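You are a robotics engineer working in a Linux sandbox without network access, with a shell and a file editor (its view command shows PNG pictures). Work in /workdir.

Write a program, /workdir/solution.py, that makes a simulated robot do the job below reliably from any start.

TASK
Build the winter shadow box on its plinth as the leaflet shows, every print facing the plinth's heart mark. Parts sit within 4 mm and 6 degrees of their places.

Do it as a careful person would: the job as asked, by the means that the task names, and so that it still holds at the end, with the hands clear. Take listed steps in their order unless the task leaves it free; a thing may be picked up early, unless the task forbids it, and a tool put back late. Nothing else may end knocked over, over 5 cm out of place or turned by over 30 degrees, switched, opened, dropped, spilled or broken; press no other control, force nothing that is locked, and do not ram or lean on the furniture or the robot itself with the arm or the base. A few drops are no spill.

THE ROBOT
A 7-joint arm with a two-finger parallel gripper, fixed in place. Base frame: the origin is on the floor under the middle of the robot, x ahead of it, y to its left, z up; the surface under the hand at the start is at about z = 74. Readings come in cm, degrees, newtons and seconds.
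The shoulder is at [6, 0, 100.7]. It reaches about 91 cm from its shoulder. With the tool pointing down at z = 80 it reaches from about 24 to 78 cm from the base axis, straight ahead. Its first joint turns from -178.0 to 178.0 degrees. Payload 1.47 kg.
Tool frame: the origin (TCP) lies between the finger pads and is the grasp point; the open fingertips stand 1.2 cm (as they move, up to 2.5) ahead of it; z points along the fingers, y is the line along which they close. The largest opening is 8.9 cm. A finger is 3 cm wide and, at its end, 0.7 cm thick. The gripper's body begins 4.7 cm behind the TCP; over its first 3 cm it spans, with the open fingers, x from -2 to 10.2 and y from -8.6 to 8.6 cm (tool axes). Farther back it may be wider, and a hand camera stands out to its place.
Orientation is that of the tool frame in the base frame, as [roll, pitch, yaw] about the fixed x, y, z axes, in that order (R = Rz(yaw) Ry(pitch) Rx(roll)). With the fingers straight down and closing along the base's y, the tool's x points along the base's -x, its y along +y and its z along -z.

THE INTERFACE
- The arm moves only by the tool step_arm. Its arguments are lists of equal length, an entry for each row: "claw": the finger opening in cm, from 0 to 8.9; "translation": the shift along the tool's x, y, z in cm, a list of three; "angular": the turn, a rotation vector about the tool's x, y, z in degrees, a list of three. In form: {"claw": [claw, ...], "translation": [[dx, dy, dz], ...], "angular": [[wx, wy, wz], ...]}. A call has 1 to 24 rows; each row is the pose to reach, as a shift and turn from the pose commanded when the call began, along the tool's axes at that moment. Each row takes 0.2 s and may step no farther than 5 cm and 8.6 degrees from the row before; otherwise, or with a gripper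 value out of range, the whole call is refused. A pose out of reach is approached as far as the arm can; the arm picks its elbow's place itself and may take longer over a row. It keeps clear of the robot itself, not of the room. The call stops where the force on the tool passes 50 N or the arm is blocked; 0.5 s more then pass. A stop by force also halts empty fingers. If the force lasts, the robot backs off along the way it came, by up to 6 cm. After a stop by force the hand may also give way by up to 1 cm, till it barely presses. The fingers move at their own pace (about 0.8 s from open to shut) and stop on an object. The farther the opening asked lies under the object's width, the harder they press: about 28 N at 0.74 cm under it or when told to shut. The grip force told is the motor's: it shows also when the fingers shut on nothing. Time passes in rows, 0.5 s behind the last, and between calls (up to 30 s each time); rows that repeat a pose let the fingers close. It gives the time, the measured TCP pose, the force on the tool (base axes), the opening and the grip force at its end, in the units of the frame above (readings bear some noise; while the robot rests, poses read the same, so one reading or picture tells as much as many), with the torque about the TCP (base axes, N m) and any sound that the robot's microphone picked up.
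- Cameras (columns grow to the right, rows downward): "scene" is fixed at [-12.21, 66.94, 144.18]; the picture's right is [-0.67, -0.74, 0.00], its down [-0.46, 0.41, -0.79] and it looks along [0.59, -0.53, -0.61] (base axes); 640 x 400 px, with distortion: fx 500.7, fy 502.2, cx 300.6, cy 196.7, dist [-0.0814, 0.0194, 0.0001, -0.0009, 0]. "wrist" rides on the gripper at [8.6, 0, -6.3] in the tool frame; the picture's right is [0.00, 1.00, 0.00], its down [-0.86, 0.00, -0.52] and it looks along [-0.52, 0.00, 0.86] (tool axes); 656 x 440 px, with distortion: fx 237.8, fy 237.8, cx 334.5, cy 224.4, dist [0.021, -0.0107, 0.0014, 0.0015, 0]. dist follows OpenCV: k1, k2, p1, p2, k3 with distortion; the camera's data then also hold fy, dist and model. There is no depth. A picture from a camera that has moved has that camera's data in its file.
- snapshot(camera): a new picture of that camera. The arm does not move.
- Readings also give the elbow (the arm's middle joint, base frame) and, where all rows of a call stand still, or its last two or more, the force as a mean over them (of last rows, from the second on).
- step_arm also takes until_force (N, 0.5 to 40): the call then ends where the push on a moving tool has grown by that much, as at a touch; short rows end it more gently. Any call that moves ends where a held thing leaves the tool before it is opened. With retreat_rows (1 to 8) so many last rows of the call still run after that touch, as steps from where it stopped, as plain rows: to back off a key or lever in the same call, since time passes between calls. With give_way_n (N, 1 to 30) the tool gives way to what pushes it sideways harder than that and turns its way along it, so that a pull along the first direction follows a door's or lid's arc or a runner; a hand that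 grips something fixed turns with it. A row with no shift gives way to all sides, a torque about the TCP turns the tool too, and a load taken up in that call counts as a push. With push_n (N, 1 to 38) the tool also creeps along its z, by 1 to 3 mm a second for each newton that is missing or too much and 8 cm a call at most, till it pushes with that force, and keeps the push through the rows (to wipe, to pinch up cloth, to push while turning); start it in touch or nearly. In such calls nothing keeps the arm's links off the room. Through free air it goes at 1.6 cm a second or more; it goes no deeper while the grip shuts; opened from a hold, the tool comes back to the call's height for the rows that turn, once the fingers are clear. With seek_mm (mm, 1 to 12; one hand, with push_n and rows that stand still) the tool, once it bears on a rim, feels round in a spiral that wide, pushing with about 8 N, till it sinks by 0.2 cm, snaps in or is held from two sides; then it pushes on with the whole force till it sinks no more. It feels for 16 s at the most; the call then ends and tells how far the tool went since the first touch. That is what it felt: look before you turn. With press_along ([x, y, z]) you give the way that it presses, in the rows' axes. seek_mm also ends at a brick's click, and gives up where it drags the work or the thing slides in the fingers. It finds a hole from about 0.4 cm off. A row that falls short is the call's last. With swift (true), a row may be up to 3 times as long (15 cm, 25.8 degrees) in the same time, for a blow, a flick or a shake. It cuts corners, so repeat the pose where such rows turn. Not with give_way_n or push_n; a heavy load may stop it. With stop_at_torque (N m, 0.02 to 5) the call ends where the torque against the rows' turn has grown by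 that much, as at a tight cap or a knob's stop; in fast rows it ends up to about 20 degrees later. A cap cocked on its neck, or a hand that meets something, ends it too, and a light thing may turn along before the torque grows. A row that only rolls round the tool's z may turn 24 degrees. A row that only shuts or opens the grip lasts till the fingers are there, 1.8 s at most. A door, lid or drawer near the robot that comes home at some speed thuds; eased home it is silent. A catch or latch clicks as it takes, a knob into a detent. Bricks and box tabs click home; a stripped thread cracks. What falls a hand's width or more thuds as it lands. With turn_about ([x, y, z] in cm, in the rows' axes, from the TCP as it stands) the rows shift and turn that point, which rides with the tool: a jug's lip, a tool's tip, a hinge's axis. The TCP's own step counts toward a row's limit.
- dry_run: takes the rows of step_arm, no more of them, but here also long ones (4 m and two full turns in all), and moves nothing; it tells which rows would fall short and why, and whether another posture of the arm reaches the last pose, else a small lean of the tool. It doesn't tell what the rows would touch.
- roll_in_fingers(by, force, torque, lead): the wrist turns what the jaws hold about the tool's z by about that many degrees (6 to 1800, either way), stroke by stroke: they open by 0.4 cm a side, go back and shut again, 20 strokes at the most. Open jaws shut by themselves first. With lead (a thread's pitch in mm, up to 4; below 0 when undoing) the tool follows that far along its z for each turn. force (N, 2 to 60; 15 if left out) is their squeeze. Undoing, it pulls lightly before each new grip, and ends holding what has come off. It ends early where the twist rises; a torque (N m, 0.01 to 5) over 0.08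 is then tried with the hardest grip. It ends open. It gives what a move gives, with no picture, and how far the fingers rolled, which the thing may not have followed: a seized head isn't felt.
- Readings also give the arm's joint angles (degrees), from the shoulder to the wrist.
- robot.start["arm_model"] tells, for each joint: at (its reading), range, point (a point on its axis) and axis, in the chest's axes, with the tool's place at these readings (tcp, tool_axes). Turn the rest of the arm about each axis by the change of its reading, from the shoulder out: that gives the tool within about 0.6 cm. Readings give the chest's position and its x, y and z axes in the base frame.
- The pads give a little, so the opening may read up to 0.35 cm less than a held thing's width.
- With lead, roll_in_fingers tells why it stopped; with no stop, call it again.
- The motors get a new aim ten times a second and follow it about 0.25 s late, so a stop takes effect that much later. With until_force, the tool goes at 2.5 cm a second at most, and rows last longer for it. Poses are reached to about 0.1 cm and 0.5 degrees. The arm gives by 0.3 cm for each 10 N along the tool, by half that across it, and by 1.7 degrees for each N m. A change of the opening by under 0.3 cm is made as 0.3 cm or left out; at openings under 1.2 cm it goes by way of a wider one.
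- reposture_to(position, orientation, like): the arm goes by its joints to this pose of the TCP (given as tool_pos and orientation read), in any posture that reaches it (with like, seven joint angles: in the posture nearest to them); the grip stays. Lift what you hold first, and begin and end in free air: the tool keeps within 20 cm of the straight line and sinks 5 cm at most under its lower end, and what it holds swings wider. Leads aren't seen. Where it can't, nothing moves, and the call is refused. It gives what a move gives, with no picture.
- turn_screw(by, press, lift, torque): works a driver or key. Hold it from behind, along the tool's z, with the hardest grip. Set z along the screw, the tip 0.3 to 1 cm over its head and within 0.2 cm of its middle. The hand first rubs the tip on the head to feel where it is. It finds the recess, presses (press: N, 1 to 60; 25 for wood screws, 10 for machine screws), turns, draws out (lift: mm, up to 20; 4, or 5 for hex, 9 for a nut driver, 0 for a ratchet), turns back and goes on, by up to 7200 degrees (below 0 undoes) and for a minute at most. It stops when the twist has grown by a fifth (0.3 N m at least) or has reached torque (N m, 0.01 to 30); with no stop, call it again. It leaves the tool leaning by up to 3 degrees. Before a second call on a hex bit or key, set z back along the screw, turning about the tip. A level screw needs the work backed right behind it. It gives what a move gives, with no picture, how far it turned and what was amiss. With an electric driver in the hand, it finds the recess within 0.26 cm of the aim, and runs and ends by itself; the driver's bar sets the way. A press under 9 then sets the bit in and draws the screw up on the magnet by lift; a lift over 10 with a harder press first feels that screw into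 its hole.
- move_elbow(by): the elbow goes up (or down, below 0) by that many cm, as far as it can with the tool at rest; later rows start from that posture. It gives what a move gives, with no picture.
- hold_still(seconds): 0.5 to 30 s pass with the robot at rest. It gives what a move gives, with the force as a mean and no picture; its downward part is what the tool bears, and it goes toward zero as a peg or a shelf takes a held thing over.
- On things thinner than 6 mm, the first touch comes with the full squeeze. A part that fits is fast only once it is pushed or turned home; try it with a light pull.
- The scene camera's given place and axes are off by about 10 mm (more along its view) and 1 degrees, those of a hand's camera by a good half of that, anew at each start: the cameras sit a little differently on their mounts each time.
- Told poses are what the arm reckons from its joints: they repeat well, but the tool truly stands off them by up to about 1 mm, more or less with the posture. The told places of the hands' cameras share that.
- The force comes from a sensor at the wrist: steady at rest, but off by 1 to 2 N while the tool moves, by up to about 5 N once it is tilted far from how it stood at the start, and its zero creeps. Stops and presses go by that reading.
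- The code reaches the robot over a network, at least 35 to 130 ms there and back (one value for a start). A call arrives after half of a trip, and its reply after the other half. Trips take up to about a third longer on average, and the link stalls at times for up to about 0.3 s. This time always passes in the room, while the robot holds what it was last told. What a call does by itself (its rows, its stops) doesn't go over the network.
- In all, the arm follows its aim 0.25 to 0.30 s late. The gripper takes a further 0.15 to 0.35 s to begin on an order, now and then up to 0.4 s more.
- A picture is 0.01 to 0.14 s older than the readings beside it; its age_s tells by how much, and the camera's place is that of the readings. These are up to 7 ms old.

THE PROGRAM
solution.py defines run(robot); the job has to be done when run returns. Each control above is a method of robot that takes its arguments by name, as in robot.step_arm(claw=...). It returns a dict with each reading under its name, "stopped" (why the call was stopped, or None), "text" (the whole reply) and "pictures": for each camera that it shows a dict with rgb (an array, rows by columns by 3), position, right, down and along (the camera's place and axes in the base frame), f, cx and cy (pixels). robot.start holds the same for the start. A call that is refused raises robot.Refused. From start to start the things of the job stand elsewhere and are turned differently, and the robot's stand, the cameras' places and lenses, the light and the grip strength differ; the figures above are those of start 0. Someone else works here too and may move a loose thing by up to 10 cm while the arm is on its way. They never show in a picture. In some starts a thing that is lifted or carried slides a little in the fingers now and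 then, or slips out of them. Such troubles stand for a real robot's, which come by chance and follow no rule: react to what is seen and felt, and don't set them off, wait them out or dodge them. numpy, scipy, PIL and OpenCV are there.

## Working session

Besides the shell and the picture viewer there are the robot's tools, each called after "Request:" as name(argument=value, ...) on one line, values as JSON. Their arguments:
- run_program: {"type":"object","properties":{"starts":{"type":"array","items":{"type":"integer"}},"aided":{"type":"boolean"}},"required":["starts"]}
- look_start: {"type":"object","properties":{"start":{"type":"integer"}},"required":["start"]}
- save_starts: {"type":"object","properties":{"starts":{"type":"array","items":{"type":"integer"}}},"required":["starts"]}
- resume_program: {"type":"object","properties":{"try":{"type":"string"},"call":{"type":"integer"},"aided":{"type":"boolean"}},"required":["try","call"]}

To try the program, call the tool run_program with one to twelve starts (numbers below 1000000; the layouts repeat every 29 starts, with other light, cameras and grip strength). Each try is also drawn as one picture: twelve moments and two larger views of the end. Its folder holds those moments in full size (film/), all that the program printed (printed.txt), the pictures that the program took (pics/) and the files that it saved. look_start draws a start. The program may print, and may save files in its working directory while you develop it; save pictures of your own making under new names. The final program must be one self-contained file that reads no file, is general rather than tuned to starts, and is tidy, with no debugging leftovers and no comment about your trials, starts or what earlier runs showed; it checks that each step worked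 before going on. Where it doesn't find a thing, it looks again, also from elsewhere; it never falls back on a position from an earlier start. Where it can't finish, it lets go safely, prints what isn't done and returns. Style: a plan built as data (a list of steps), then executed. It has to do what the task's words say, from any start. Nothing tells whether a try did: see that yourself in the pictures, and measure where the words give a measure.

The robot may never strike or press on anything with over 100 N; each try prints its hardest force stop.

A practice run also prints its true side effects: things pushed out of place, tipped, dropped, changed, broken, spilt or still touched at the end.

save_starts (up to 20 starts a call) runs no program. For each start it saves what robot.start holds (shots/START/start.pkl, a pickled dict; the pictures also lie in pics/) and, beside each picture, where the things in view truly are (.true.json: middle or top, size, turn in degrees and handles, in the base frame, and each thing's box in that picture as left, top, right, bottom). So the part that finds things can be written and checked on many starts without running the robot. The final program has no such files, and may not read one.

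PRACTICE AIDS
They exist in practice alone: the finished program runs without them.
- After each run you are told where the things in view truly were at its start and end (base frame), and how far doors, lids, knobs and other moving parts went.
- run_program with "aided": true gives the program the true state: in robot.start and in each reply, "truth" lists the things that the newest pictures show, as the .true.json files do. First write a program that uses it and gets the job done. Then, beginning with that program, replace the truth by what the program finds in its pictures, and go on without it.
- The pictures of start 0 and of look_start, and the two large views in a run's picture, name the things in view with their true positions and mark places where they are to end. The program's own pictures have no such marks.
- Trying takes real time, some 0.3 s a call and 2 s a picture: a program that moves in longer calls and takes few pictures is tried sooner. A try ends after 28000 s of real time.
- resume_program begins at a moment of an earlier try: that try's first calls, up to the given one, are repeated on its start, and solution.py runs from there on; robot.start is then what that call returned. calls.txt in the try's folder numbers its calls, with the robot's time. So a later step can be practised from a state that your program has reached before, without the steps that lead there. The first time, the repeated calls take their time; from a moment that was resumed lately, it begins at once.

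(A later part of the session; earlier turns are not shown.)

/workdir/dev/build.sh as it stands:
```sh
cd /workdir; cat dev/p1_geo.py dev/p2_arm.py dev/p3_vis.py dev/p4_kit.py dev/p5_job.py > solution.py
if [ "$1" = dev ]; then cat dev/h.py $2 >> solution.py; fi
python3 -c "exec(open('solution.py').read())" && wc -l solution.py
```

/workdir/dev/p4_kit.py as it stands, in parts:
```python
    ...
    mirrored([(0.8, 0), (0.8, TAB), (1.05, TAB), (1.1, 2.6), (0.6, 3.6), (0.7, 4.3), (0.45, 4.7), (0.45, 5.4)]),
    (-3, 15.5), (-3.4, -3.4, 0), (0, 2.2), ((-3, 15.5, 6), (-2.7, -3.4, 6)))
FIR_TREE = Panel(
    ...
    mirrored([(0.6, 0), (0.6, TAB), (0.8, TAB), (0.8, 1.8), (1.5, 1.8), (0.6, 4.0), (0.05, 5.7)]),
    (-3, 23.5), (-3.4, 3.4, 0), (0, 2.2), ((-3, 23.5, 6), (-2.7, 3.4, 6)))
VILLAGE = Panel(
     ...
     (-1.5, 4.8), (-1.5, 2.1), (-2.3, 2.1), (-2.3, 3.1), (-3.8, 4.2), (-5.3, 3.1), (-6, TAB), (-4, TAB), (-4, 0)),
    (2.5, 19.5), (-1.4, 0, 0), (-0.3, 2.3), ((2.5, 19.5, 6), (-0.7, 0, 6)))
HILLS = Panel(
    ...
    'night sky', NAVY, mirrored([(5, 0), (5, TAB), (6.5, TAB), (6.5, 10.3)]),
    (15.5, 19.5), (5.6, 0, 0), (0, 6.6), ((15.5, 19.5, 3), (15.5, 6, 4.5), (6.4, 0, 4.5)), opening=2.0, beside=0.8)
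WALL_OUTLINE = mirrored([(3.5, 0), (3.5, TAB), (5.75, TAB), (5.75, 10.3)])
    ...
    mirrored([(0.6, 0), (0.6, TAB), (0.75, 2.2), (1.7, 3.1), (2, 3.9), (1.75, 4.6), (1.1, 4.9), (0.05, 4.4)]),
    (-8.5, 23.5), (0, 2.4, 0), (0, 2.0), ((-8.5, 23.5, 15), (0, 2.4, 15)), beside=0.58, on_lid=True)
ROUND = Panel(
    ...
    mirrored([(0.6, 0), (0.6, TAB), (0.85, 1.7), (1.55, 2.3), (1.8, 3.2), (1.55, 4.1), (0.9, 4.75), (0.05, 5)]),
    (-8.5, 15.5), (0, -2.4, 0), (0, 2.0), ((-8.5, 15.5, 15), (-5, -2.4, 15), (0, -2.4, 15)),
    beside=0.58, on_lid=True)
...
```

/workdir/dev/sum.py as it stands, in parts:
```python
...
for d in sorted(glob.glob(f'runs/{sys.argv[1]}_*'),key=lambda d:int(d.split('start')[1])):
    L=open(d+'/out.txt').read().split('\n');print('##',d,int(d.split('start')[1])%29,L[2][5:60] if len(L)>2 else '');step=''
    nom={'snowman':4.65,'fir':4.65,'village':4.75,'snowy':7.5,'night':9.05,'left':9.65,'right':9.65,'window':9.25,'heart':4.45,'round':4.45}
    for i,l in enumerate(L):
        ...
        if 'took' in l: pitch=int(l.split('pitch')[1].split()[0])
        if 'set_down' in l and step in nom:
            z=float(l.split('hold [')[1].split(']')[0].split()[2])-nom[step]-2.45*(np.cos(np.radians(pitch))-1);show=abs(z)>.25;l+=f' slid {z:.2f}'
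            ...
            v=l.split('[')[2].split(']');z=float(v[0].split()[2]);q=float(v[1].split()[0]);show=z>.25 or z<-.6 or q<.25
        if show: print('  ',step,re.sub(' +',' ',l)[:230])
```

```bash
cd /workdir && python3 dev/sum.py 020; grep -E "took tea|set_down.*pitch" runs/020_start75/out.txt | sed -n '5,9p' | cut -c1-200
```

```text
## runs/020_start75 17 plinth [36.23 27.   76.96  0.    0.   -0.03] 1.0 [-0.21
   fir [53] STOP step_arm stopped in row 7: the held thing left the tool; the commanded pose is now the measured one [-2.9 9.76 10.66] [-0.9, -0.2, 0.2] 0.0
   fir [53] TROUBLE carry the arm stopped: stopped in row 7: the held thing left the tool; the commanded pose is now the measured one
   fir [54] let_go False [-2.9 9.76 10.66] | fir tree [-3.74 10.5 -1.76] tilt 90 yaw 56.0
   fir [60] match [ 0. 0. 0.02 0. 0.03 -0. ] -0.0 | heart topper [-8.54 23.5 0.84] tilt 0 yaw -90.0
   fir [62] match [ 0. -0. 0.06 0. 0.03 0. ] -0.0 | heart topper [-8.54 23.5 0.84] tilt 0 yaw -90.0
   fir [64] match [-0. 0.01 0.03 -0. -0.02 0. ] -0.0 | heart topper [-8.54 23.5 0.84] tilt 0 yaw -90.0
   fir [66] match [ 0. 0. 0.03 -0. 0.02 0. ] -0.0 | fir tree [-3.74 10.5 -1.76] tilt 90 yaw 56.0
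   fir [68] match [ 0. -0. 0.04 0. -0.01 -0. ] -0.0 | fir tree [-3.74 10.5 -1.76] tilt 90 yaw 56.0
   fir [70] match [-0.01 0. 0.05 0. -0.06 -0. ] 0.0 | fir tree [-3.74 10.5 -1.76] tilt 90 yaw 56.0
   fir [71] let_go False [ 5.55 0.76 15.92] | snowman [-3.53 -3.4 1.44] tilt 0 yaw -90.0
   fir [77] match [0. 0. 0.04 0. 0.03 0. ] -0.0 | heart topper [-8.54 23.5 0.84] tilt 0 yaw -90.0
   fir [79] match [ 0. -0. 0.05 -0. -0. 0. ] -0.0 | heart topper [-8.54 23.5 0.84] tilt 0 yaw -90.0
   fir [81] match [-0. -0. 0.03 -0. -0.01 -0. ] -0.0 | heart topper [-8.54 23.5 0.84] tilt 0 yaw -90.0
   fir [83] match [ 0. 0. 0.05 -0. 0.02 0. ] -0.0 | fir tree [-3.74 10.5 -1.76] tilt 90 yaw 56.0
   fir [85] match [ 0. -0. 0.03 0. 0.01 0. ] -0.0 | fir tree [-3.74 10.5 -1.76] tilt 90 yaw 56.0
   fir [87] match [-0.01 0. 0.05 0. -0.07 0. ] -0.0 | fir tree [-3.74 10.5 -1.76] tilt 90 yaw 56.0
   fir [88] let_go False [ 5.62 0.8 16.01] | snowman [-3.53 -3.4 1.44] tilt 0 yaw -90.0
   fir [94] match [0. 0. 0.03 0. 0.03 0. ] -0.0 | heart topper [-8.54 23.5 0.84] tilt 0 yaw -90.0
   fir [96] match [ 0. 0. 0.02 -0. 0. 0. ] -0.0 | heart topper [-8.54 23.5 0.84] tilt 0 yaw -90.0
   fir [98] match [-0.01 0. 0.04 -0. -0.04 0. ] -0.0 | heart topper [-8.54 23.5 0.84] tilt 0 yaw -90.0
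   fir [100] match [ 0.01 0. 0.06 -0. 0.01 0. ] -0.0 | fir tree [-3.74 10.5 -1.76] tilt 90 yaw 56.0
   fir [102] match [0. 0. 0.04 0. 0.03 0. ] -0.0 | fir tree [-3.74 10.5 -1.76] tilt 90 yaw 56.0
   fir [104] match [-0. -0. 0.05 0. -0.03 0. ] -0.0 | fir tree [-3.74 10.5 -1.76] tilt 90 yaw 56.0
   fir [105] let_go False [ 5.65 0.74 16.02] | snowman [-3.53 -3.4 1.44] tilt 0 yaw -90.0
   fir [111] match [-0.01 -0. -0.07 0. -0.04 0. ] 0.0 | heart topper [-8.54 23.5 0.84] tilt 0 yaw -90.0
   fir [113] match [-0. -0. -0.02 0. -0.03 0. ] -0.0 | heart topper [-8.54 23.5 0.84] tilt 0 yaw -90.0
   fir [115] match [-0.01 -0. 0.06 -0. -0.05 0. ] -0.0 | heart topper [-8.54 23.5 0.84] tilt 0 yaw -90.0
   fir [117] match [ 0. -0.01 0.04 0. 0. 0. ] -0.0 | fir tree [-3.74 10.5 -1.76] tilt 90 yaw 56.0
   fir [119] match [ 0. 0. 0.02 -0. 0.04 0. ] -0.0 | fir tree [-3.74 10.5 -1.76] tilt 90 yaw 56.0
   fir [121] match [-0.01 0. 0.05 0. -0.07 0. ] -0.0 | fir tree [-3.74 10.5 -1.76] tilt 90 yaw 56.0
   fir [122] let_go False [ 5.63 0.85 16.05] | snowman [-3.53 -3.4 1.44] tilt 0 yaw -90.0
   fir [128] match [-0.01 0. -0.04 0. -0.04 0. ] -0.0 | heart topper [-8.54 23.5 0.84] tilt 0 yaw -90.0
   fir [130] match [-0. -0. 0. 0. -0.01 0. ] -0.0 | heart topper [-8.54 23.5 0.84] tilt 0 yaw -90.0
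   fir [132] match [-0.01 0. 0.05 -0. -0.04 -0. ] -0.0 | heart topper [-8.54 23.5 0.84] tilt 0 yaw -90.0
   fir [134] match [ 0. -0.01 0.01 0. -0.02 0. ] -0.0 | fir tree [-3.74 10.5 -1.76] tilt 90 yaw 56.0
   fir [136] match [ 0. -0. 0.04 -0. 0.02 -0. ] -0.0 | fir tree [-3.74 10.5 -1.76] tilt 90 yaw 56.0
   fir [138] match [-0. 0. 0.04 0. -0.03 0. ] -0.0 | fir tree [-3.74 10.5 -1.76] tilt 90 yaw 56.0
   fir [139] let_go False [ 5.6 0.77 16.01] | snowman [-3.53 -3.4 1.44] tilt 0 yaw -90.0
```

```bash
cd /workdir && for r in 015 016; do python3 dev/sum.py $r | grep -E "##|slid|left the tool" | grep -v TROUBLE | cut -c1-170; done; grep -l "left the tool" runs/*/printed.txt runs/*/out.txt 2>/dev/null; ls runs | wc -l
```

```text
## runs/015_start30 1 plinth [36.15 27.05 76.99  0.01  0.    0.03] 0.98 [ 0.0
## runs/015_start34 5 plinth [36.18 22.01 76.99 -0.01  0.    0.15] 0.99 [ 0.5
   round [308] set_down [ 0.58 -2.34 10.92] 0 hold [-0. -0. 4.81] yaw -90 pitch 0 slid 0.36
## runs/015_start44 15 plinth [36.13 22.09 76.9   0.    0.   -0.12] 0.99 [ 0.1
## runs/016_start35 6 plinth [46.22 26.99 76.94  0.    0.   -0.12] 0.99 [ 0.2
## runs/016_start38 9 plinth [46.16 27.2  76.98  0.    0.    0.3 ] 0.99 [ 0.2
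   fir [50] set_down [-2.7 3.4 0. ] 0 hold [-0. 0. 5.9] yaw -90 pitch 0 slid 1.25
   window [203] set_down [-6.4 -0. -0. ] 5 hold [ 0.03 -0.34 9.59] yaw -89 pitch 9 slid 0.36
## runs/016_start40 11 plinth [46.2  31.98 76.92  0.    0.    0.09] 1.0 [ 0.56
   village [69] set_down [-0.7 -0. -0. ] 0 hold [-0. -0.3 6.1] yaw -90 pitch 0 slid 1.35
   window [204] set_down [-6.4 -0. -0. ] 5 hold [ 0.24 -0.68 11.94] yaw -89 pitch 17 slid 2.78
## runs/016_start43 14 plinth [46.11 17.06 76.95  0.    0.    0.26] 1.0 [ 0.42
   tea [126] STOP step_arm stopped in row 6: the held thing left the tool; the commanded pose is now the measured one [-12. 8.36 15.92] [0.6, 0.9, 0.5] 2.79
   tea [181] STOP step_arm stopped in row 7: the held thing left the tool; the commanded pose is now the measured one [-11.6 5.83 15.96] [0.6, 0.2, 0.5] 2.64
   right [298] set_down [ 0. -7.55 0. ] 0 hold [-0. -0. 10.36] yaw -180 pitch 0 slid 0.71
## runs/016_start47 18 plinth [36.19 22.08 76.94  0.01 -0.    0.26] 0.99 [-0.3
## runs/016_start49 20 plinth [41.1  27.04 77.01  0.    0.   -0.07] 1.0 [-0.35
## runs/016_start51 22 plinth [36.17 16.99 76.97  0.    0.    0.17] 0.99 [-0.4
## runs/016_start55 26 plinth [51.33 22.02 76.99  0.   -0.    0.03] 1.0 [ 0.73
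runs/010_start0/printed.txt
runs/016_start43/printed.txt
runs/018_start49/printed.txt
runs/019_start61/printed.txt
runs/020_start75/printed.txt
runs/016_start43/out.txt
runs/018_start49/out.txt
runs/019_start61/out.txt
runs/020_start75/out.txt
59
```

View /workdir/runs/020_start75/film.png

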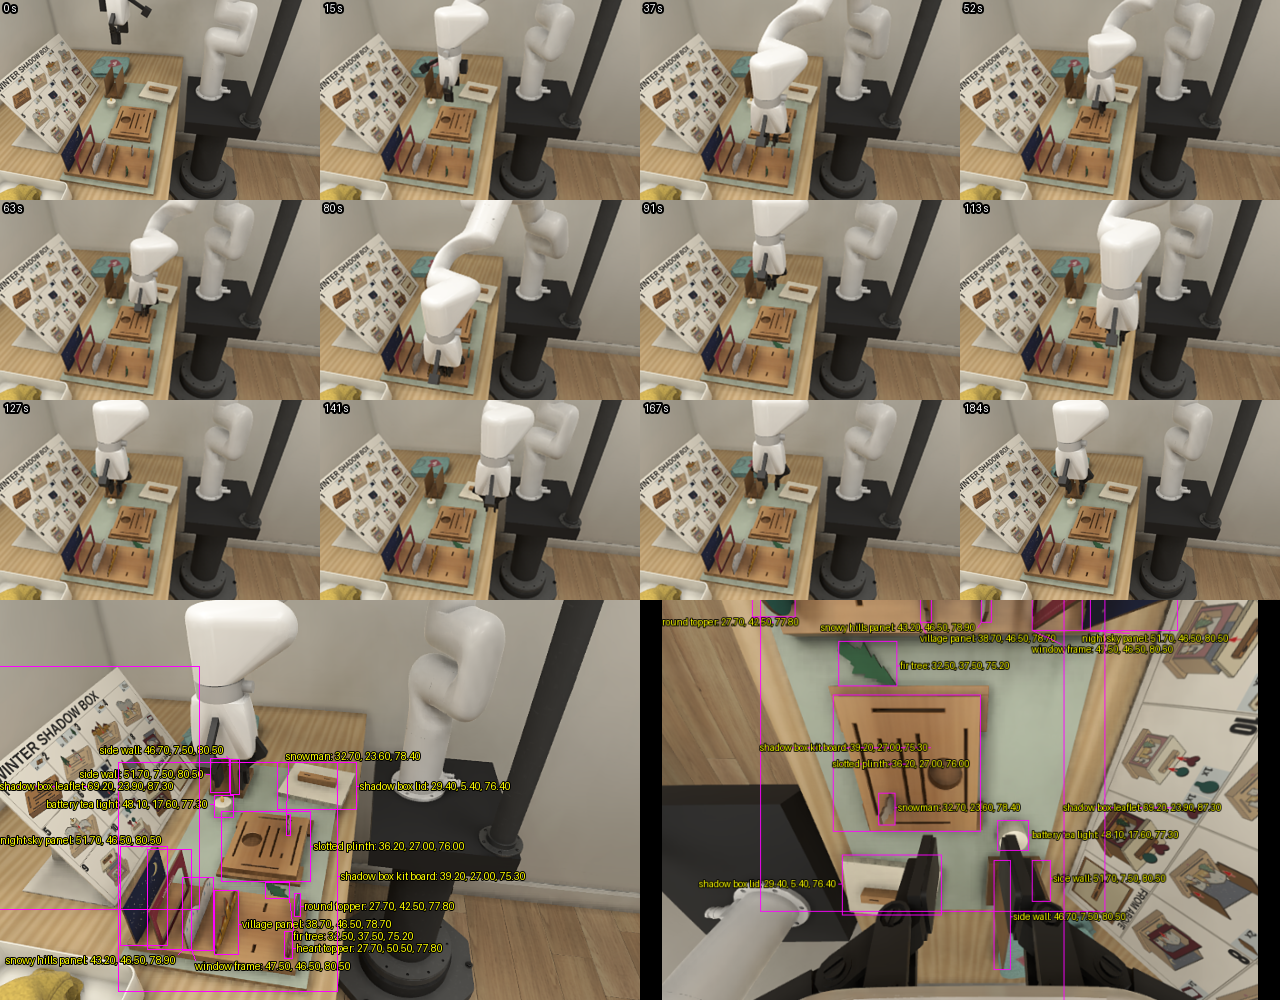

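```bash
cd /workdir && python3 - <<'E'
s=open('dev/p4_kit.py').read()
for a,b in [("(-3.4, -3.4, 0), (0, 2.2)","(-3.4, -3.4, 0), (0, 1.8)"),("(-3.4, 3.4, 0), (0, 2.2)","(-3.4, 3.4, 0), (0, 1.8)"),
 ("(-0.3, 2.3)","(-0.3, 1.9)"),("(0, 2.4, 0), (0, 2.0)","(0, 2.4, 0), (0, 1.8)"),("(0, -2.4, 0), (0, 2.0)","(0, -2.4, 0), (0, 1.8)"),
 ("(0, 6.6), ((15.5, 19.5, 3), (15.5, 6, 4.5), (6.4, 0, 4.5)), opening=2.0","(0, 6.1), ((15.5, 19.5, 3), (15.5, 6, 4.5), (6.4, 0, 4.5)), opening=1.6")]:
    assert s.count(a)==1,a
    s=s.replace(a,b)
open('dev/p4_kit.py','w').write(s)
s=open('dev/sum.py').read()
s=s.replace("nom={'snowman':4.65,'fir':4.65,'village':4.75,'snowy':7.5,'night':9.05,'left':9.65,'right':9.65,'window':9.25,'heart':4.45,'round':4.45}","nom={'snowman':4.25,'fir':4.25,'village':4.35,'snowy':7.5,'night':8.55,'left':9.65,'right':9.65,'window':9.25,'heart':4.25,'round':4.25};c=0")
s=s.replace("        if show: print(","        c+=show\n        if show and c<9: print(").replace("L[2][5:60] if len(L)>2 else ''","''")
open('dev/sum.py','w').write(s)
E
bash dev/build.sh dev
```

```text
1133 solution.py
```

Request:
run_program(starts=[81,82,83,85,86,104,72,73,76,63,80,84], aided=true)

```text
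start 81: the program ran to its end; ended at 534 s after 331 calls; force stops 0; side effects: none; picture: runs/021_start81/film.png
truly, at the start (base frame, cm): night sky panel middle [51.7, 36.5, 80.5], turned -90.0 degrees; snowy hills panel middle [43.2, 36.5, 78.9], turned -90.0 degrees; village panel middle [38.7, 36.5, 78.7], turned -90.0 degrees; fir tree middle [33.2, 40.5, 78.2], turned -90.0 degrees; snowman middle [33.2, 32.5, 78.0], turned -90.0 degrees; side wall middle [46.7, -2.5, 80.5], turned -90.0 degrees; side wall middle [51.7, -2.5, 80.5], turned -90.0 degrees; window frame middle [47.5, 36.5, 80.5], turned -90.0 degrees; heart topper middle [27.7, 40.5, 77.8], turned -90.0 degrees; round topper middle [27.7, 32.5, 77.8], turned -90.0 degrees; battery tea light middle [27.2, 5.6, 77.3], turned 92.0 degrees; shadow box lid middle [29.3, -8.0, 76.4], turned -103.0 degrees; shadow box kit board middle [39.2, 17.0, 75.3], turned -90.0 degrees; slotted plinth middle [36.2, 17.0, 76.0], turned -90.0 degrees; shadow box leaflet middle [66.9, 22.5, 87.3], turned -88.0 degrees; yellow t-shirt middle [61.4, 58.3, 77.7], its own corners (two of the hem, then the upper outer ends) [[62.8, 53.4, 74.5], [56.8, 55.2, 74.6], [52.7, 58.1, 74.5], [62.7, 61.8, 74.6]], the middle of its top edge [56.8, 56.5, 79.1], 18% lying open
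truly, at the end (base frame, cm): village panel middle [34.7, 16.9, 79.1], turned -90.0 degrees; fir tree middle [32.7, 20.3, 78.6], turned -90.0 degrees; snowman middle [32.8, 13.5, 78.4], turned -90.0 degrees; side wall middle [36.2, 23.8, 80.9], turned 180.0 degrees; side wall middle [36.2, 10.2, 80.9], turned -180.0 degrees; window frame middle [30.6, 16.9, 80.9], turned -90.0 degrees; heart topper middle [36.2, 19.5, 89.1], turned -90.0 degrees; round topper middle [36.2, 14.7, 89.1], turned -90.0 degrees; shadow box lid middle [36.2, 17.1, 86.6], turned -90.0 degrees; slotted plinth middle [36.1, 17.0, 76.0], turned -90.0 degrees; shadow box kit board middle [39.2, 17.0, 75.3], turned -90.0 degrees; shadow box leaflet middle [66.9, 22.5, 87.3], turned -88.0 degrees
The shadow box is built.

start 82: the program ran to its end; ended at 521 s after 331 calls; force stops 0; side effects: none; picture: runs/021_start82/film.png
truly, at the start (base frame, cm): night sky panel middle [51.7, 36.5, 80.5], turned -90.0 degrees; snowy hills panel middle [43.2, 36.5, 78.9], turned -90.0 degrees; village panel middle [38.7, 36.5, 78.7], turned -90.0 degrees; fir tree middle [33.2, 40.5, 78.2], turned -90.0 degrees; snowman middle [33.2, 32.5, 78.0], turned -90.0 degrees; side wall middle [46.7, -2.5, 80.5], turned -90.0 degrees; side wall middle [51.7, -2.5, 80.5], turned -90.0 degrees; window frame middle [47.5, 36.5, 80.5], turned -90.0 degrees; heart topper middle [27.7, 40.5, 77.8], turned -90.0 degrees; round topper middle [27.7, 32.5, 77.8], turned -90.0 degrees; battery tea light middle [25.2, 17.6, 77.3], turned 156.0 degrees; shadow box lid middle [31.8, -7.3, 76.4], turned -40.0 degrees; slotted plinth middle [36.2, 17.0, 76.0], turned -90.0 degrees; shadow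 box kit board middle [39.2, 17.0, 75.3], turned -90.0 degrees; shadow box leaflet middle [66.2, 11.7, 87.3], turned -91.0 degrees; folded teal t-shirt middle [58.2, -23.4, 77.0], turned -89.0 degrees
truly, at the end (base frame, cm): snowman middle [32.8, 13.7, 78.4], turned -90.0 degrees; side wall middle [36.3, 23.8, 80.9], turned 180.0 degrees; side wall middle [36.2, 10.3, 80.9], turned 180.0 degrees; window frame middle [30.6, 17.1, 80.9], turned -90.0 degrees; heart topper middle [36.3, 19.4, 89.1], turned -90.0 degrees; round topper middle [36.3, 14.6, 89.1], turned -90.0 degrees; shadow box lid middle [36.3, 17.0, 86.5], turned -90.0 degrees; slotted plinth middle [36.2, 17.0, 76.0], turned -90.0 degrees; shadow box kit board middle [39.2, 17.0, 75.3], turned -90.0 degrees; shadow box leaflet middle [66.2, 11.7, 87.3], turned -91.0 degrees
The shadow box is built.

start 83: the program ran to its end; ended at 544 s after 329 calls; force stops 0; side effects: none; picture: runs/021_start83/film.png
truly, at the start (base frame, cm): night sky panel middle [61.7, 46.5, 80.5], turned -90.0 degrees; snowy hills panel middle [53.2, 46.5, 78.9], turned -90.0 degrees; village panel middle [48.7, 46.5, 78.7], turned -90.0 degrees; fir tree middle [43.2, 50.5, 78.2], turned -90.0 degrees; snowman middle [43.2, 42.5, 78.0], turned -90.0 degrees; side wall middle [56.7, 7.5, 80.5], turned -90.0 degrees; side wall middle [61.7, 7.5, 80.5], turned -90.0 degrees; window frame middle [57.5, 46.5, 80.5], turned -90.0 degrees; heart topper middle [37.7, 50.5, 77.8], turned -90.0 degrees; round topper middle [37.7, 42.5, 77.8], turned -90.0 degrees; battery tea light middle [59.4, 35.3, 77.3], turned 52.0 degrees; shadow box lid middle [38.8, 7.5, 76.4], turned 18.0 degrees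; slotted plinth middle [46.2, 27.0, 76.0], turned -90.0 degrees; shadow box kit board middle [49.2, 27.0, 75.3], turned -90.0 degrees
truly, at the end (base frame, cm): side wall middle [46.2, 33.8, 80.9], turned 180.0 degrees; side wall middle [46.2, 20.3, 80.9], turned 180.0 degrees; window frame middle [40.6, 27.1, 80.9], turned -90.0 degrees; heart topper middle [46.3, 29.4, 89.1], turned -91.0 degrees; round topper middle [46.2, 24.7, 89.1], turned -91.0 degrees; shadow box lid middle [46.2, 27.1, 86.5], turned 89.0 degrees; slotted plinth middle [46.2, 27.1, 76.0], turned -90.0 degrees; shadow box kit board middle [49.2, 27.0, 75.3], turned -90.0 degrees; shadow box leaflet middle [78.3, 29.2, 87.3], turned -97.0 degrees
The shadow box is built.

start 85: the program ran to its end; ended at 521 s after 329 calls; force stops 0; side effects: none; picture: runs/021_start85/film.png
truly, at the start (base frame, cm): night sky panel middle [51.7, 51.5, 80.5], turned -90.0 degrees; snowy hills panel middle [43.2, 51.5, 78.9], turned -90.0 degrees; village panel middle [38.7, 51.5, 78.7], turned -90.0 degrees; fir tree middle [33.2, 55.5, 78.2], turned -90.0 degrees; snowman middle [33.2, 47.5, 78.0], turned -90.0 degrees; side wall middle [46.7, 12.5, 80.5], turned -90.0 degrees; side wall middle [51.7, 12.5, 80.5], turned -90.0 degrees; window frame middle [47.5, 51.5, 80.5], turned -90.0 degrees; heart topper middle [27.7, 55.5, 77.8], turned -90.0 degrees; round topper middle [27.7, 47.5, 77.8], turned -90.0 degrees; battery tea light middle [48.0, 29.5, 77.3], turned -4.0 degrees; shadow box lid middle [34.9, 14.7, 76.4], turned -9.0 degrees; slotted plinth middle [36.2, 32.0, 76.0], turned -90.0 degrees; shadow box kit board middle [39.2, 32.0, 75.3], turned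 -90.0 degrees
truly, at the end (base frame, cm): snowman middle [32.8, 28.7, 78.4], turned -90.0 degrees; side wall middle [36.3, 38.8, 80.9], turned 180.0 degrees; side wall middle [36.2, 25.3, 80.9], turned 179.0 degrees; window frame middle [30.6, 32.1, 80.9], turned -90.0 degrees; heart topper middle [36.3, 34.4, 89.1], turned -90.0 degrees; round topper middle [36.3, 29.6, 89.1], turned -90.0 degrees; shadow box lid middle [36.2, 32.0, 86.5], turned 90.0 degrees; slotted plinth middle [36.2, 32.0, 76.0], turned -90.0 degrees; shadow box kit board middle [39.2, 32.0, 75.3], turned -90.0 degrees
The shadow box is built.

start 86: the program ran to its end; ended at 145 s after 118 calls; force stops 0; side effects: none; picture: runs/021_start86/film.png
truly, at the start (base frame, cm): night sky panel middle [56.7, 41.5, 80.5], turned -90.0 degrees; snowy hills panel middle [48.2, 41.5, 78.9], turned -90.0 degrees; village panel middle [43.7, 41.5, 78.7], turned -90.0 degrees; fir tree middle [38.2, 45.5, 78.2], turned -90.0 degrees; snowman middle [38.2, 37.5, 78.0], turned -90.0 degrees; side wall middle [51.7, 2.5, 80.5], turned -90.0 degrees; side wall middle [56.7, 2.5, 80.5], turned -90.0 degrees; window frame middle [52.5, 41.5, 80.5], turned -90.0 degrees; heart topper middle [32.7, 45.5, 77.8], turned -90.0 degrees; round topper middle [32.7, 37.5, 77.8], turned -90.0 degrees; battery tea light middle [54.4, 29.0, 77.3], turned -78.0 degrees; shadow box lid middle [33.7, -4.9, 76.2], turned -63.0 degrees; slotted plinth middle [41.2, 22.0, 76.0], turned -90.0 degrees; shadow box kit board middle [44.2, 22.0, 75.3], turned -90.0 degrees; folded teal t-shirt middle [63.2, -18.4, 77.0], turned -89.0 degrees; folded teal t-shirt middle [63.8, -17.8, 75.0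], turned -91.0 degrees
truly, at the end (base frame, cm): night sky panel middle [56.7, 41.5, 80.5], turned -90.0 degrees; snowy hills panel middle [48.2, 41.5, 78.9], turned -90.0 degrees; village panel middle [43.7, 41.5, 78.7], turned -90.0 degrees; fir tree middle [38.2, 45.5, 78.2], turned -90.0 degrees; snowman middle [38.4, 21.7, 79.7], turned -90.0 degrees; side wall middle [51.7, 2.5, 80.5], turned -90.0 degrees; side wall middle [56.7, 2.5, 80.5], turned -90.0 degrees; window frame middle [52.5, 41.5, 80.5], turned -90.0 degrees; heart topper middle [32.7, 45.5, 77.8], turned -90.0 degrees; round topper middle [32.7, 37.5, 77.8], turned -90.0 degrees; battery tea light middle [54.4, 29.0, 77.3], turned -78.0 degrees; shadow box lid middle [33.7, -4.9, 76.2], turned -63.0 degrees; slotted plinth middle [41.2, 22.0, 76.0], turned -90.0 degrees; shadow box kit board middle [44.2, 22.0, 75.3], turned -90.0 degrees; shadow box leaflet middle [76.4, 19.9, 87.3], turned -77.0 degrees; folded teal t-shirt middle [63.2, -18.4, 77.0], turned -89.0 degrees
set the snowman in its slot: the arm stopped: stopped in row 11: the held thing left the tool; the commanded pose is now the measured one
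set the snowman in its slot: the snowman is neither in the rack nor in its slot
set the snowman in its slot: the snowman is neither in the rack nor in its slot
set the snowman in its slot: the snowman is neither in the rack nor in its slot
set the snowman in its slot: the snowman is neither in the rack nor in its slot
set the snowman in its slot: the snowman is neither in the rack nor in its slot
Not done: set the snowman in its slot; set the fir tree in its slot; set the village in its slot; set the snowy hills in its slot; set the tea light in its well; set the night sky in its slot; set the left wall in its slot; set the right wall in its slot; set the window frame in its slot; put the lid on; set the heart topper in its slot; set the round topper in its slot; take the hand away

start 104: the program ran to its end; ended at 588 s after 362 calls; force stops 0; side effects: none; picture: runs/021_start104/film.png
truly, at the start (base frame, cm): night sky panel middle [51.7, 46.5, 80.5], turned -90.0 degrees; snowy hills panel middle [43.2, 46.5, 78.9], turned -90.0 degrees; village panel middle [38.7, 46.5, 78.7], turned -90.0 degrees; fir tree middle [33.2, 50.5, 78.2], turned -90.0 degrees; snowman middle [33.2, 42.5, 78.0], turned -90.0 degrees; side wall middle [46.7, 7.5, 80.5], turned -90.0 degrees; side wall middle [51.7, 7.5, 80.5], turned -90.0 degrees; window frame middle [47.5, 46.5, 80.5], turned -90.0 degrees; heart topper middle [27.7, 50.5, 77.8], turned -90.0 degrees; round topper middle [27.7, 42.5, 77.8], turned -90.0 degrees; battery tea light middle [48.1, 17.6, 77.3], turned 157.0 degrees; shadow box lid middle [29.4, 5.4, 76.4], turned 170.0 degrees; slotted plinth middle [36.2, 27.0, 76.0], turned -90.0 degrees; shadow box kit board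 middle [39.2, 27.0, 75.3], turned -90.0 degrees; shadow box leaflet middle [69.2, 23.9, 87.3], turned -91.0 degrees
truly, at the end (base frame, cm): side wall middle [36.2, 33.8, 80.9], turned -180.0 degrees; side wall middle [36.2, 20.3, 80.9], turned -180.0 degrees; window frame middle [30.6, 27.0, 80.9], turned -90.0 degrees; heart topper middle [36.3, 29.6, 89.1], turned -90.0 degrees; round topper middle [36.3, 24.7, 89.1], turned -91.0 degrees; shadow box lid middle [36.3, 27.1, 86.5], turned -90.0 degrees; slotted plinth middle [36.2, 27.0, 76.0], turned -90.0 degrees; shadow box kit board middle [39.2, 27.0, 75.3], turned -90.0 degrees; shadow box leaflet middle [69.2, 23.9, 87.3], turned -91.0 degrees
The shadow box is built.

start 72: the program ran to its end; ended at 526 s after 326 calls; force stops 0; side effects: none; picture: runs/021_start72/film.png
truly, at the start (base frame, cm): night sky panel middle [61.7, 36.5, 80.5], turned -90.0 degrees; snowy hills panel middle [53.2, 36.5, 78.9], turned -90.0 degrees; village panel middle [48.7, 36.5, 78.7], turned -90.0 degrees; fir tree middle [43.2, 40.5, 78.2], turned -90.0 degrees; snowman middle [43.2, 32.5, 78.0], turned -90.0 degrees; side wall middle [56.7, -2.5, 80.5], turned -90.0 degrees; side wall middle [61.7, -2.5, 80.5], turned -90.0 degrees; window frame middle [57.5, 36.5, 80.5], turned -90.0 degrees; heart topper middle [37.7, 40.5, 77.8], turned -90.0 degrees; round topper middle [37.7, 32.5, 77.8], turned -90.0 degrees; battery tea light middle [35.1, 26.1, 77.3], turned -162.0 degrees; shadow box lid middle [41.5, -9.3, 76.4], turned -140.0 degrees; slotted plinth middle [46.2, 17.0, 76.0], turned -90.0 degrees; shadow box kit board middle [49.2, 17.0, 75.3], turned -90.0 degrees
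truly, at the end (base frame, cm): side wall middle [46.2, 23.8, 80.9], turned -180.0 degrees; side wall middle [46.2, 10.3, 80.9], turned 180.0 degrees; window frame middle [40.6, 17.0, 80.9], turned -90.0 degrees; heart topper middle [46.2, 19.5, 89.1], turned -90.0 degrees; round topper middle [46.2, 14.7, 89.1], turned -90.0 degrees; shadow box lid middle [46.2, 17.1, 86.5], turned -90.0 degrees; slotted plinth middle [46.2, 17.0, 76.0], turned -90.0 degrees; shadow box kit board middle [49.2, 17.0, 75.3], turned -90.0 degrees
The shadow box is built.

start 73: the program ran to its end; ended at 743 s after 478 calls; force stops 0; side effects: none; picture: runs/021_start73/film.png
truly, at the start (base frame, cm): night sky panel middle [51.7, 41.5, 80.5], turned -90.0 degrees; snowy hills panel middle [43.2, 41.5, 78.9], turned -90.0 degrees; village panel middle [38.7, 41.5, 78.7], turned -90.0 degrees; fir tree middle [33.2, 45.5, 78.2], turned -90.0 degrees; snowman middle [33.2, 37.5, 78.0], turned -90.0 degrees; side wall middle [46.7, 2.5, 80.5], turned -90.0 degrees; side wall middle [51.7, 2.5, 80.5], turned -90.0 degrees; window frame middle [47.5, 41.5, 80.5], turned -90.0 degrees; heart topper middle [27.7, 45.5, 77.8], turned -90.0 degrees; round topper middle [27.7, 37.5, 77.8], turned -90.0 degrees; battery tea light middle [58.7, 15.3, 75.8], turned 90.0 degrees; shadow box lid middle [29.7, 4.2, 76.4], turned -162.0 degrees; slotted plinth middle [36.2, 22.0, 76.0], turned -90.0 degrees; shadow box kit board middle [39.2, 22.0, 75.3], turned -90.0 degrees; folded teal t-shirt middle [58.2, -18.4, 77.0], turned -89.0 degrees; folded teal t-shirt middle [58.8, -17.8, 75.0], turned -91.0 degrees
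truly, at the end (base frame, cm): side wall middle [36.2, 28.8, 80.9], turned -180.0 degrees; window frame middle [30.6, 22.0, 80.9], turned -90.0 degrees; heart topper middle [36.3, 24.4, 89.1], turned -90.0 degrees; round topper middle [36.3, 19.6, 89.1], turned -90.0 degrees; shadow box lid middle [36.3, 22.0, 86.5], turned -90.0 degrees; slotted plinth middle [36.1, 22.0, 76.0], turned -90.0 degrees; shadow box kit board middle [39.2, 22.0, 75.3], turned -90.0 degrees
set the tea light in its well: the tea light does not come to stand
The shadow box is built.

start 76: the program ran to its end; ended at 721 s after 472 calls; force stops 0; side effects: none; picture: runs/021_start76/film.png
truly, at the start (base frame, cm): night sky panel middle [51.7, 41.5, 80.5], turned -90.0 degrees; snowy hills panel middle [43.2, 41.5, 78.9], turned -90.0 degrees; village panel middle [38.7, 41.5, 78.7], turned -90.0 degrees; fir tree middle [33.2, 45.5, 78.2], turned -90.0 degrees; snowman middle [33.2, 37.5, 78.0], turned -90.0 degrees; side wall middle [46.7, 2.5, 80.5], turned -90.0 degrees; side wall middle [51.7, 2.5, 80.5], turned -90.0 degrees; window frame middle [47.5, 41.5, 80.5], turned -90.0 degrees; heart topper middle [27.7, 45.5, 77.8], turned -90.0 degrees; round topper middle [27.7, 37.5, 77.8], turned -90.0 degrees; battery tea light middle [59.0, 22.7, 75.8], turned -90.0 degrees; shadow box lid middle [28.9, 2.9, 76.4], turned -66.0 degrees; slotted plinth middle [36.2, 22.0, 76.0], turned -90.0 degrees; shadow box kit board middle [39.2, 22.0, 75.3], turned -90.0 degrees
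truly, at the end (base frame, cm): side wall middle [36.2, 28.8, 80.9], turned -180.0 degrees; side wall middle [36.3, 15.2, 80.9], turned -180.0 degrees; window frame middle [30.6, 22.0, 80.9], turned -90.0 degrees; heart topper middle [36.3, 24.5, 89.1], turned -90.0 degrees; round topper middle [36.3, 19.7, 89.1], turned -90.0 degrees; shadow box lid middle [36.3, 22.1, 86.5], turned -90.0 degrees; slotted plinth middle [36.2, 22.0, 76.0], turned -90.0 degrees; shadow box kit board middle [39.2, 22.0, 75.3], turned -90.0 degrees
set the tea light in its well: the tea light does not come to stand
The shadow box is built.

start 63: the program ran to its end; ended at 247 s after 160 calls; force stops 0; side effects: none; picture: runs/021_start63/film.png
truly, at the start (base frame, cm): night sky panel middle [51.7, 41.5, 80.5], turned -90.0 degrees; snowy hills panel middle [43.2, 41.5, 78.9], turned -90.0 degrees; village panel middle [38.7, 41.5, 78.7], turned -90.0 degrees; fir tree middle [33.2, 45.5, 78.2], turned -90.0 degrees; snowman middle [33.2, 37.5, 78.0], turned -90.0 degrees; side wall middle [46.7, 2.5, 80.5], turned -90.0 degrees; side wall middle [51.7, 2.5, 80.5], turned -90.0 degrees; window frame middle [47.5, 41.5, 80.5], turned -90.0 degrees; heart topper middle [27.7, 45.5, 77.8], turned -90.0 degrees; round topper middle [27.7, 37.5, 77.8], turned -90.0 degrees; battery tea light middle [22.7, 21.7, 76.8], turned 130.0 degrees; shadow box lid middle [36.5, 2.5, 76.4], turned 168.0 degrees; slotted plinth middle [36.2, 22.0, 76.0], turned -90.0 degrees; shadow box kit board middle [39.2, 22.0, 75.3], turned -90.0 degrees
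truly, at the end (base frame, cm): night sky panel middle [51.7, 41.5, 80.5], turned -90.0 degrees; snowy hills panel middle [43.2, 41.5, 78.9], turned -90.0 degrees; village panel middle [38.7, 41.5, 78.7], turned -90.0 degrees; fir tree middle [33.1, 37.8, 77.4], turned -113.0 degrees; snowman middle [32.8, 18.6, 78.4], turned -90.0 degrees; side wall middle [46.7, 2.5, 80.5], turned -90.0 degrees; side wall middle [51.7, 2.5, 80.5], turned -90.0 degrees; window frame middle [47.5, 41.5, 80.5], turned -90.0 degrees; heart topper middle [27.7, 45.5, 77.8], turned -90.0 degrees; round topper middle [27.7, 37.5, 77.8], turned -90.0 degrees; battery tea light middle [22.7, 21.7, 76.8], turned 130.0 degrees; shadow box lid middle [36.5, 2.5, 76.4], turned 168.0 degrees; slotted plinth middle [36.2, 22.0, 76.0], turned -90.0 degrees; shadow box kit board middle [39.2, 22.0, 75.3], turned -90.0 degrees; shadow box leaflet middle [72.1, 22.2, 87.3], turned -108.0 degrees
set the fir tree in its slot: the arm stopped: stopped in row 5: the held thing left the tool; the commanded pose is now the measured one
set the fir tree in its slot: the fir tree met nothing where it was to be set down
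set the fir tree in its slot: the fir tree met nothing where it was to be set down
set the fir tree in its slot: the fir tree met nothing where it was to be set down
set the fir tree in its slot: the arm stopped: stopped in row 8: the held thing left the tool; the commanded pose is now the measured one
set the fir tree in its slot: the fir tree is neither in the rack nor in its slot
Not done: set the fir tree in its slot; set the village in its slot; set the snowy hills in its slot; set the tea light in its well; set the night sky in its slot; set the left wall in its slot; set the right wall in its slot; set the window frame in its slot; put the lid on; set the heart topper in its slot; set the round topper in its slot; take the hand away

start 80: the program ran to its end; ended at 514 s after 327 calls; force stops 0; side effects: none; picture: runs/021_start80/film.png
truly, at the start (base frame, cm): night sky panel middle [51.7, 36.5, 80.5], turned -90.0 degrees; snowy hills panel middle [43.2, 36.5, 78.9], turned -90.0 degrees; village panel middle [38.7, 36.5, 78.7], turned -90.0 degrees; fir tree middle [33.2, 40.5, 78.2], turned -90.0 degrees; snowman middle [33.2, 32.5, 78.0], turned -90.0 degrees; side wall middle [46.7, -2.5, 80.5], turned -90.0 degrees; side wall middle [51.7, -2.5, 80.5], turned -90.0 degrees; window frame middle [47.5, 36.5, 80.5], turned -90.0 degrees; heart topper middle [27.7, 40.5, 77.8], turned -90.0 degrees; round topper middle [27.7, 32.5, 77.8], turned -90.0 degrees; battery tea light middle [40.1, -7.2, 77.3], turned 64.0 degrees; shadow box lid middle [27.7, -4.9, 76.3], turned 99.0 degrees; slotted plinth middle [36.2, 17.0, 76.0], turned -90.0 degrees; shadow box kit board middle [39.2, 17.0, 75.3], turned -90.0 degrees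; shadow box leaflet middle [71.8, 16.1, 87.3], turned -106.0 degrees
truly, at the end (base frame, cm): side wall middle [36.3, 23.7, 80.9], turned 180.0 degrees; heart topper middle [36.2, 19.4, 89.1], turned -90.0 degrees; round topper middle [36.2, 14.6, 89.1], turned -91.0 degrees; shadow box lid middle [36.2, 17.0, 86.5], turned 90.0 degrees; slotted plinth middle [36.2, 17.0, 76.0], turned -90.0 degrees; shadow box kit board middle [39.2, 17.0, 75.3], turned -90.0 degrees
The shadow box is built.

start 84: the program ran to its end; ended at 573 s after 365 calls; force stops 0; side effects: none; picture: runs/021_start84/film.png
truly, at the start (base frame, cm): night sky panel middle [66.7, 41.5, 80.5], turned -90.0 degrees; snowy hills panel middle [58.2, 41.5, 78.9], turned -90.0 degrees; village panel middle [53.7, 41.5, 78.7], turned -90.0 degrees; fir tree middle [48.2, 45.5, 78.2], turned -90.0 degrees; snowman middle [48.2, 37.5, 78.0], turned -90.0 degrees; side wall middle [61.7, 2.5, 80.5], turned -90.0 degrees; side wall middle [66.7, 2.5, 80.5], turned -90.0 degrees; window frame middle [62.5, 41.5, 80.5], turned -90.0 degrees; heart topper middle [42.7, 45.5, 77.8], turned -90.0 degrees; round topper middle [42.7, 37.5, 77.8], turned -90.0 degrees; battery tea light middle [63.3, 31.1, 77.3], turned 41.0 degrees; shadow box lid middle [42.4, 1.3, 76.4], turned 95.0 degrees; slotted plinth middle [51.2, 22.0, 76.0], turned -90.0 degrees; shadow box kit board middle [54.2, 22.0, 75.3], turned -90.0 degrees
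truly, at the end (base frame, cm): side wall middle [51.2, 28.8, 80.9], turned 180.0 degrees; side wall middle [51.2, 15.3, 80.9], turned 180.0 degrees; window frame middle [45.6, 22.1, 80.9], turned -90.0 degrees; heart topper middle [51.2, 24.5, 89.1], turned -90.0 degrees; round topper middle [51.2, 19.7, 89.1], turned -90.0 degrees; shadow box lid middle [51.2, 22.1, 86.5], turned 90.0 degrees; slotted plinth middle [51.2, 22.1, 76.0], turned -90.0 degrees; shadow box kit board middle [54.2, 22.0, 75.3], turned -90.0 degrees
The shadow box is built.
```

```bash
cd /workdir && python3 dev/sum.py 021
```

```text
## runs/021_start63 5 
   fir [52] STOP step_arm stopped in row 5: the held thing left the tool; the commanded pose is now the measured one [-2.93 17.78 10.22] [-0.5, -0.2, 0.1] 0.0
   fir [52] TROUBLE carry the arm stopped: stopped in row 5: the held thing left the tool; the commanded pose is now the measured one
   fir [53] let_go False [-2.93 17.78 10.22] | village panel [ 2.54 19.51 1.73] tilt 0 yaw -90.0
   fir [59] match [ 0.06 0.15 0.19 0. -0.86 -0. ] 0.17 | fir tree [-2.97 25.71 0.63] tilt 120 yaw 90.0Traceback (most recent call last):
  File "/workdir/dev/sum.py", line 12, in <module>
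    z=float(l.split('hold [')[1].split(']')[0].split()[2])-nom[step]-2.45*(np.cos(np.radians(pitch))-1);show=abs(z)>.25;l+=f' slid {z:.2f}'
            ~~~~~~~~~~~~~~~~~^^^
IndexError: list index out of range
```

```bash
cd /workdir && sed -i "s/if 'set_down' in l and step in nom:/if 'set_down' in l and 'hold' in l and step in nom:/" dev/sum.py && python3 dev/sum.py 021 | grep -v "match\|TROUBLE carry" | cut -c1-200; grep -B3 -A3 "left the tool" runs/010_start0/printed.txt | cut -c1-200
```

```text
## runs/021_start63 5 
   fir [52] STOP step_arm stopped in row 5: the held thing left the tool; the commanded pose is now the measured one [-2.93 17.78 10.22] [-0.5, -0.2, 0.1] 0.0
   fir [53] let_go False [-2.93 17.78 10.22] | village panel [ 2.54 19.51 1.73] tilt 0 yaw -90.0
   fir [70] TROUBLE set_down the fir tree met nothing where it was to be set down
   fir [71] let_go True [-2.65 3.39 3.36] | fir tree [-2.64 5.61 1.42] tilt 120 yaw 90.0
   fir [95] TROUBLE set_down the fir tree met nothing where it was to be set down
## runs/021_start72 14 
## runs/021_start73 15 
   tea [256] let_go False [-0. 0.03 17.94] | snowy hills panel [0.61 0.04 2.4 ] tilt 0 yaw -90.0
## runs/021_start76 18 
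   tea [251] let_go False [ 0.04 0.01 17.97] | snowy hills panel [0.61 0.1 2.3 ] tilt 0 yaw -90.0
## runs/021_start80 22 
   fir [51] SLIDE carry 2 [0.03 0.03 1.95] tilt 2 dt 0.0 1.7 0.28
   fir [55] set_down [-2.7 3.4 -0. ] 0 hold [-0. 0. 6.18] yaw -90 pitch 0 slid 1.93
   round [314] SLIDE carry 2 [0.07 0. 1.39] tilt 3 dt 0.0 1.6 0.28
   round [318] set_down [ 0.54 -2.4 10.91] 0 hold [-0. -0. 5.73] yaw -91 pitch 0 slid 1.48
## runs/021_start81 23 
## runs/021_start82 24 
   night [161] SLIDE carry 2 [-0. -0.01 2.24] tilt 0 dt 0.0 1.6 0.28
   night [165] set_down [6.4 0. 0. ] 0 hold [ 0. -0. 10.81] yaw -90 pitch 0 slid 2.26
   round [321] set_down [ 0.56 -2.42 10.92] 0 hold [ 0. -0. 5.71] yaw -90 pitch 0 slid 1.46
## runs/021_start83 25 
## runs/021_start84 26 
## runs/021_start85 27 
## runs/021_start86 28 
   snowman [30] STOP step_arm stopped in row 11: the held thing left the tool; the commanded pose is now the measured one [-2.65 -3.46 8. ] [0.0, 0.4, -0.3] 0.0
   snowman [31] let_go False [-2.65 -3.46 8. ] | snowman [-2.88 -0.37 2.82] tilt 0 yaw -90.0
## runs/021_start104 17 
snowy hills panel seat [ 1.16 -0.09]
night sky panel seat [ 0.96 -0.03]
heart topper seat [2.47 2.42 2.42 2.42]
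TROUBLE the arm stopped: stopped in row 5: the held thing left the tool; the commanded pose is now the measured one round topper_grip
```

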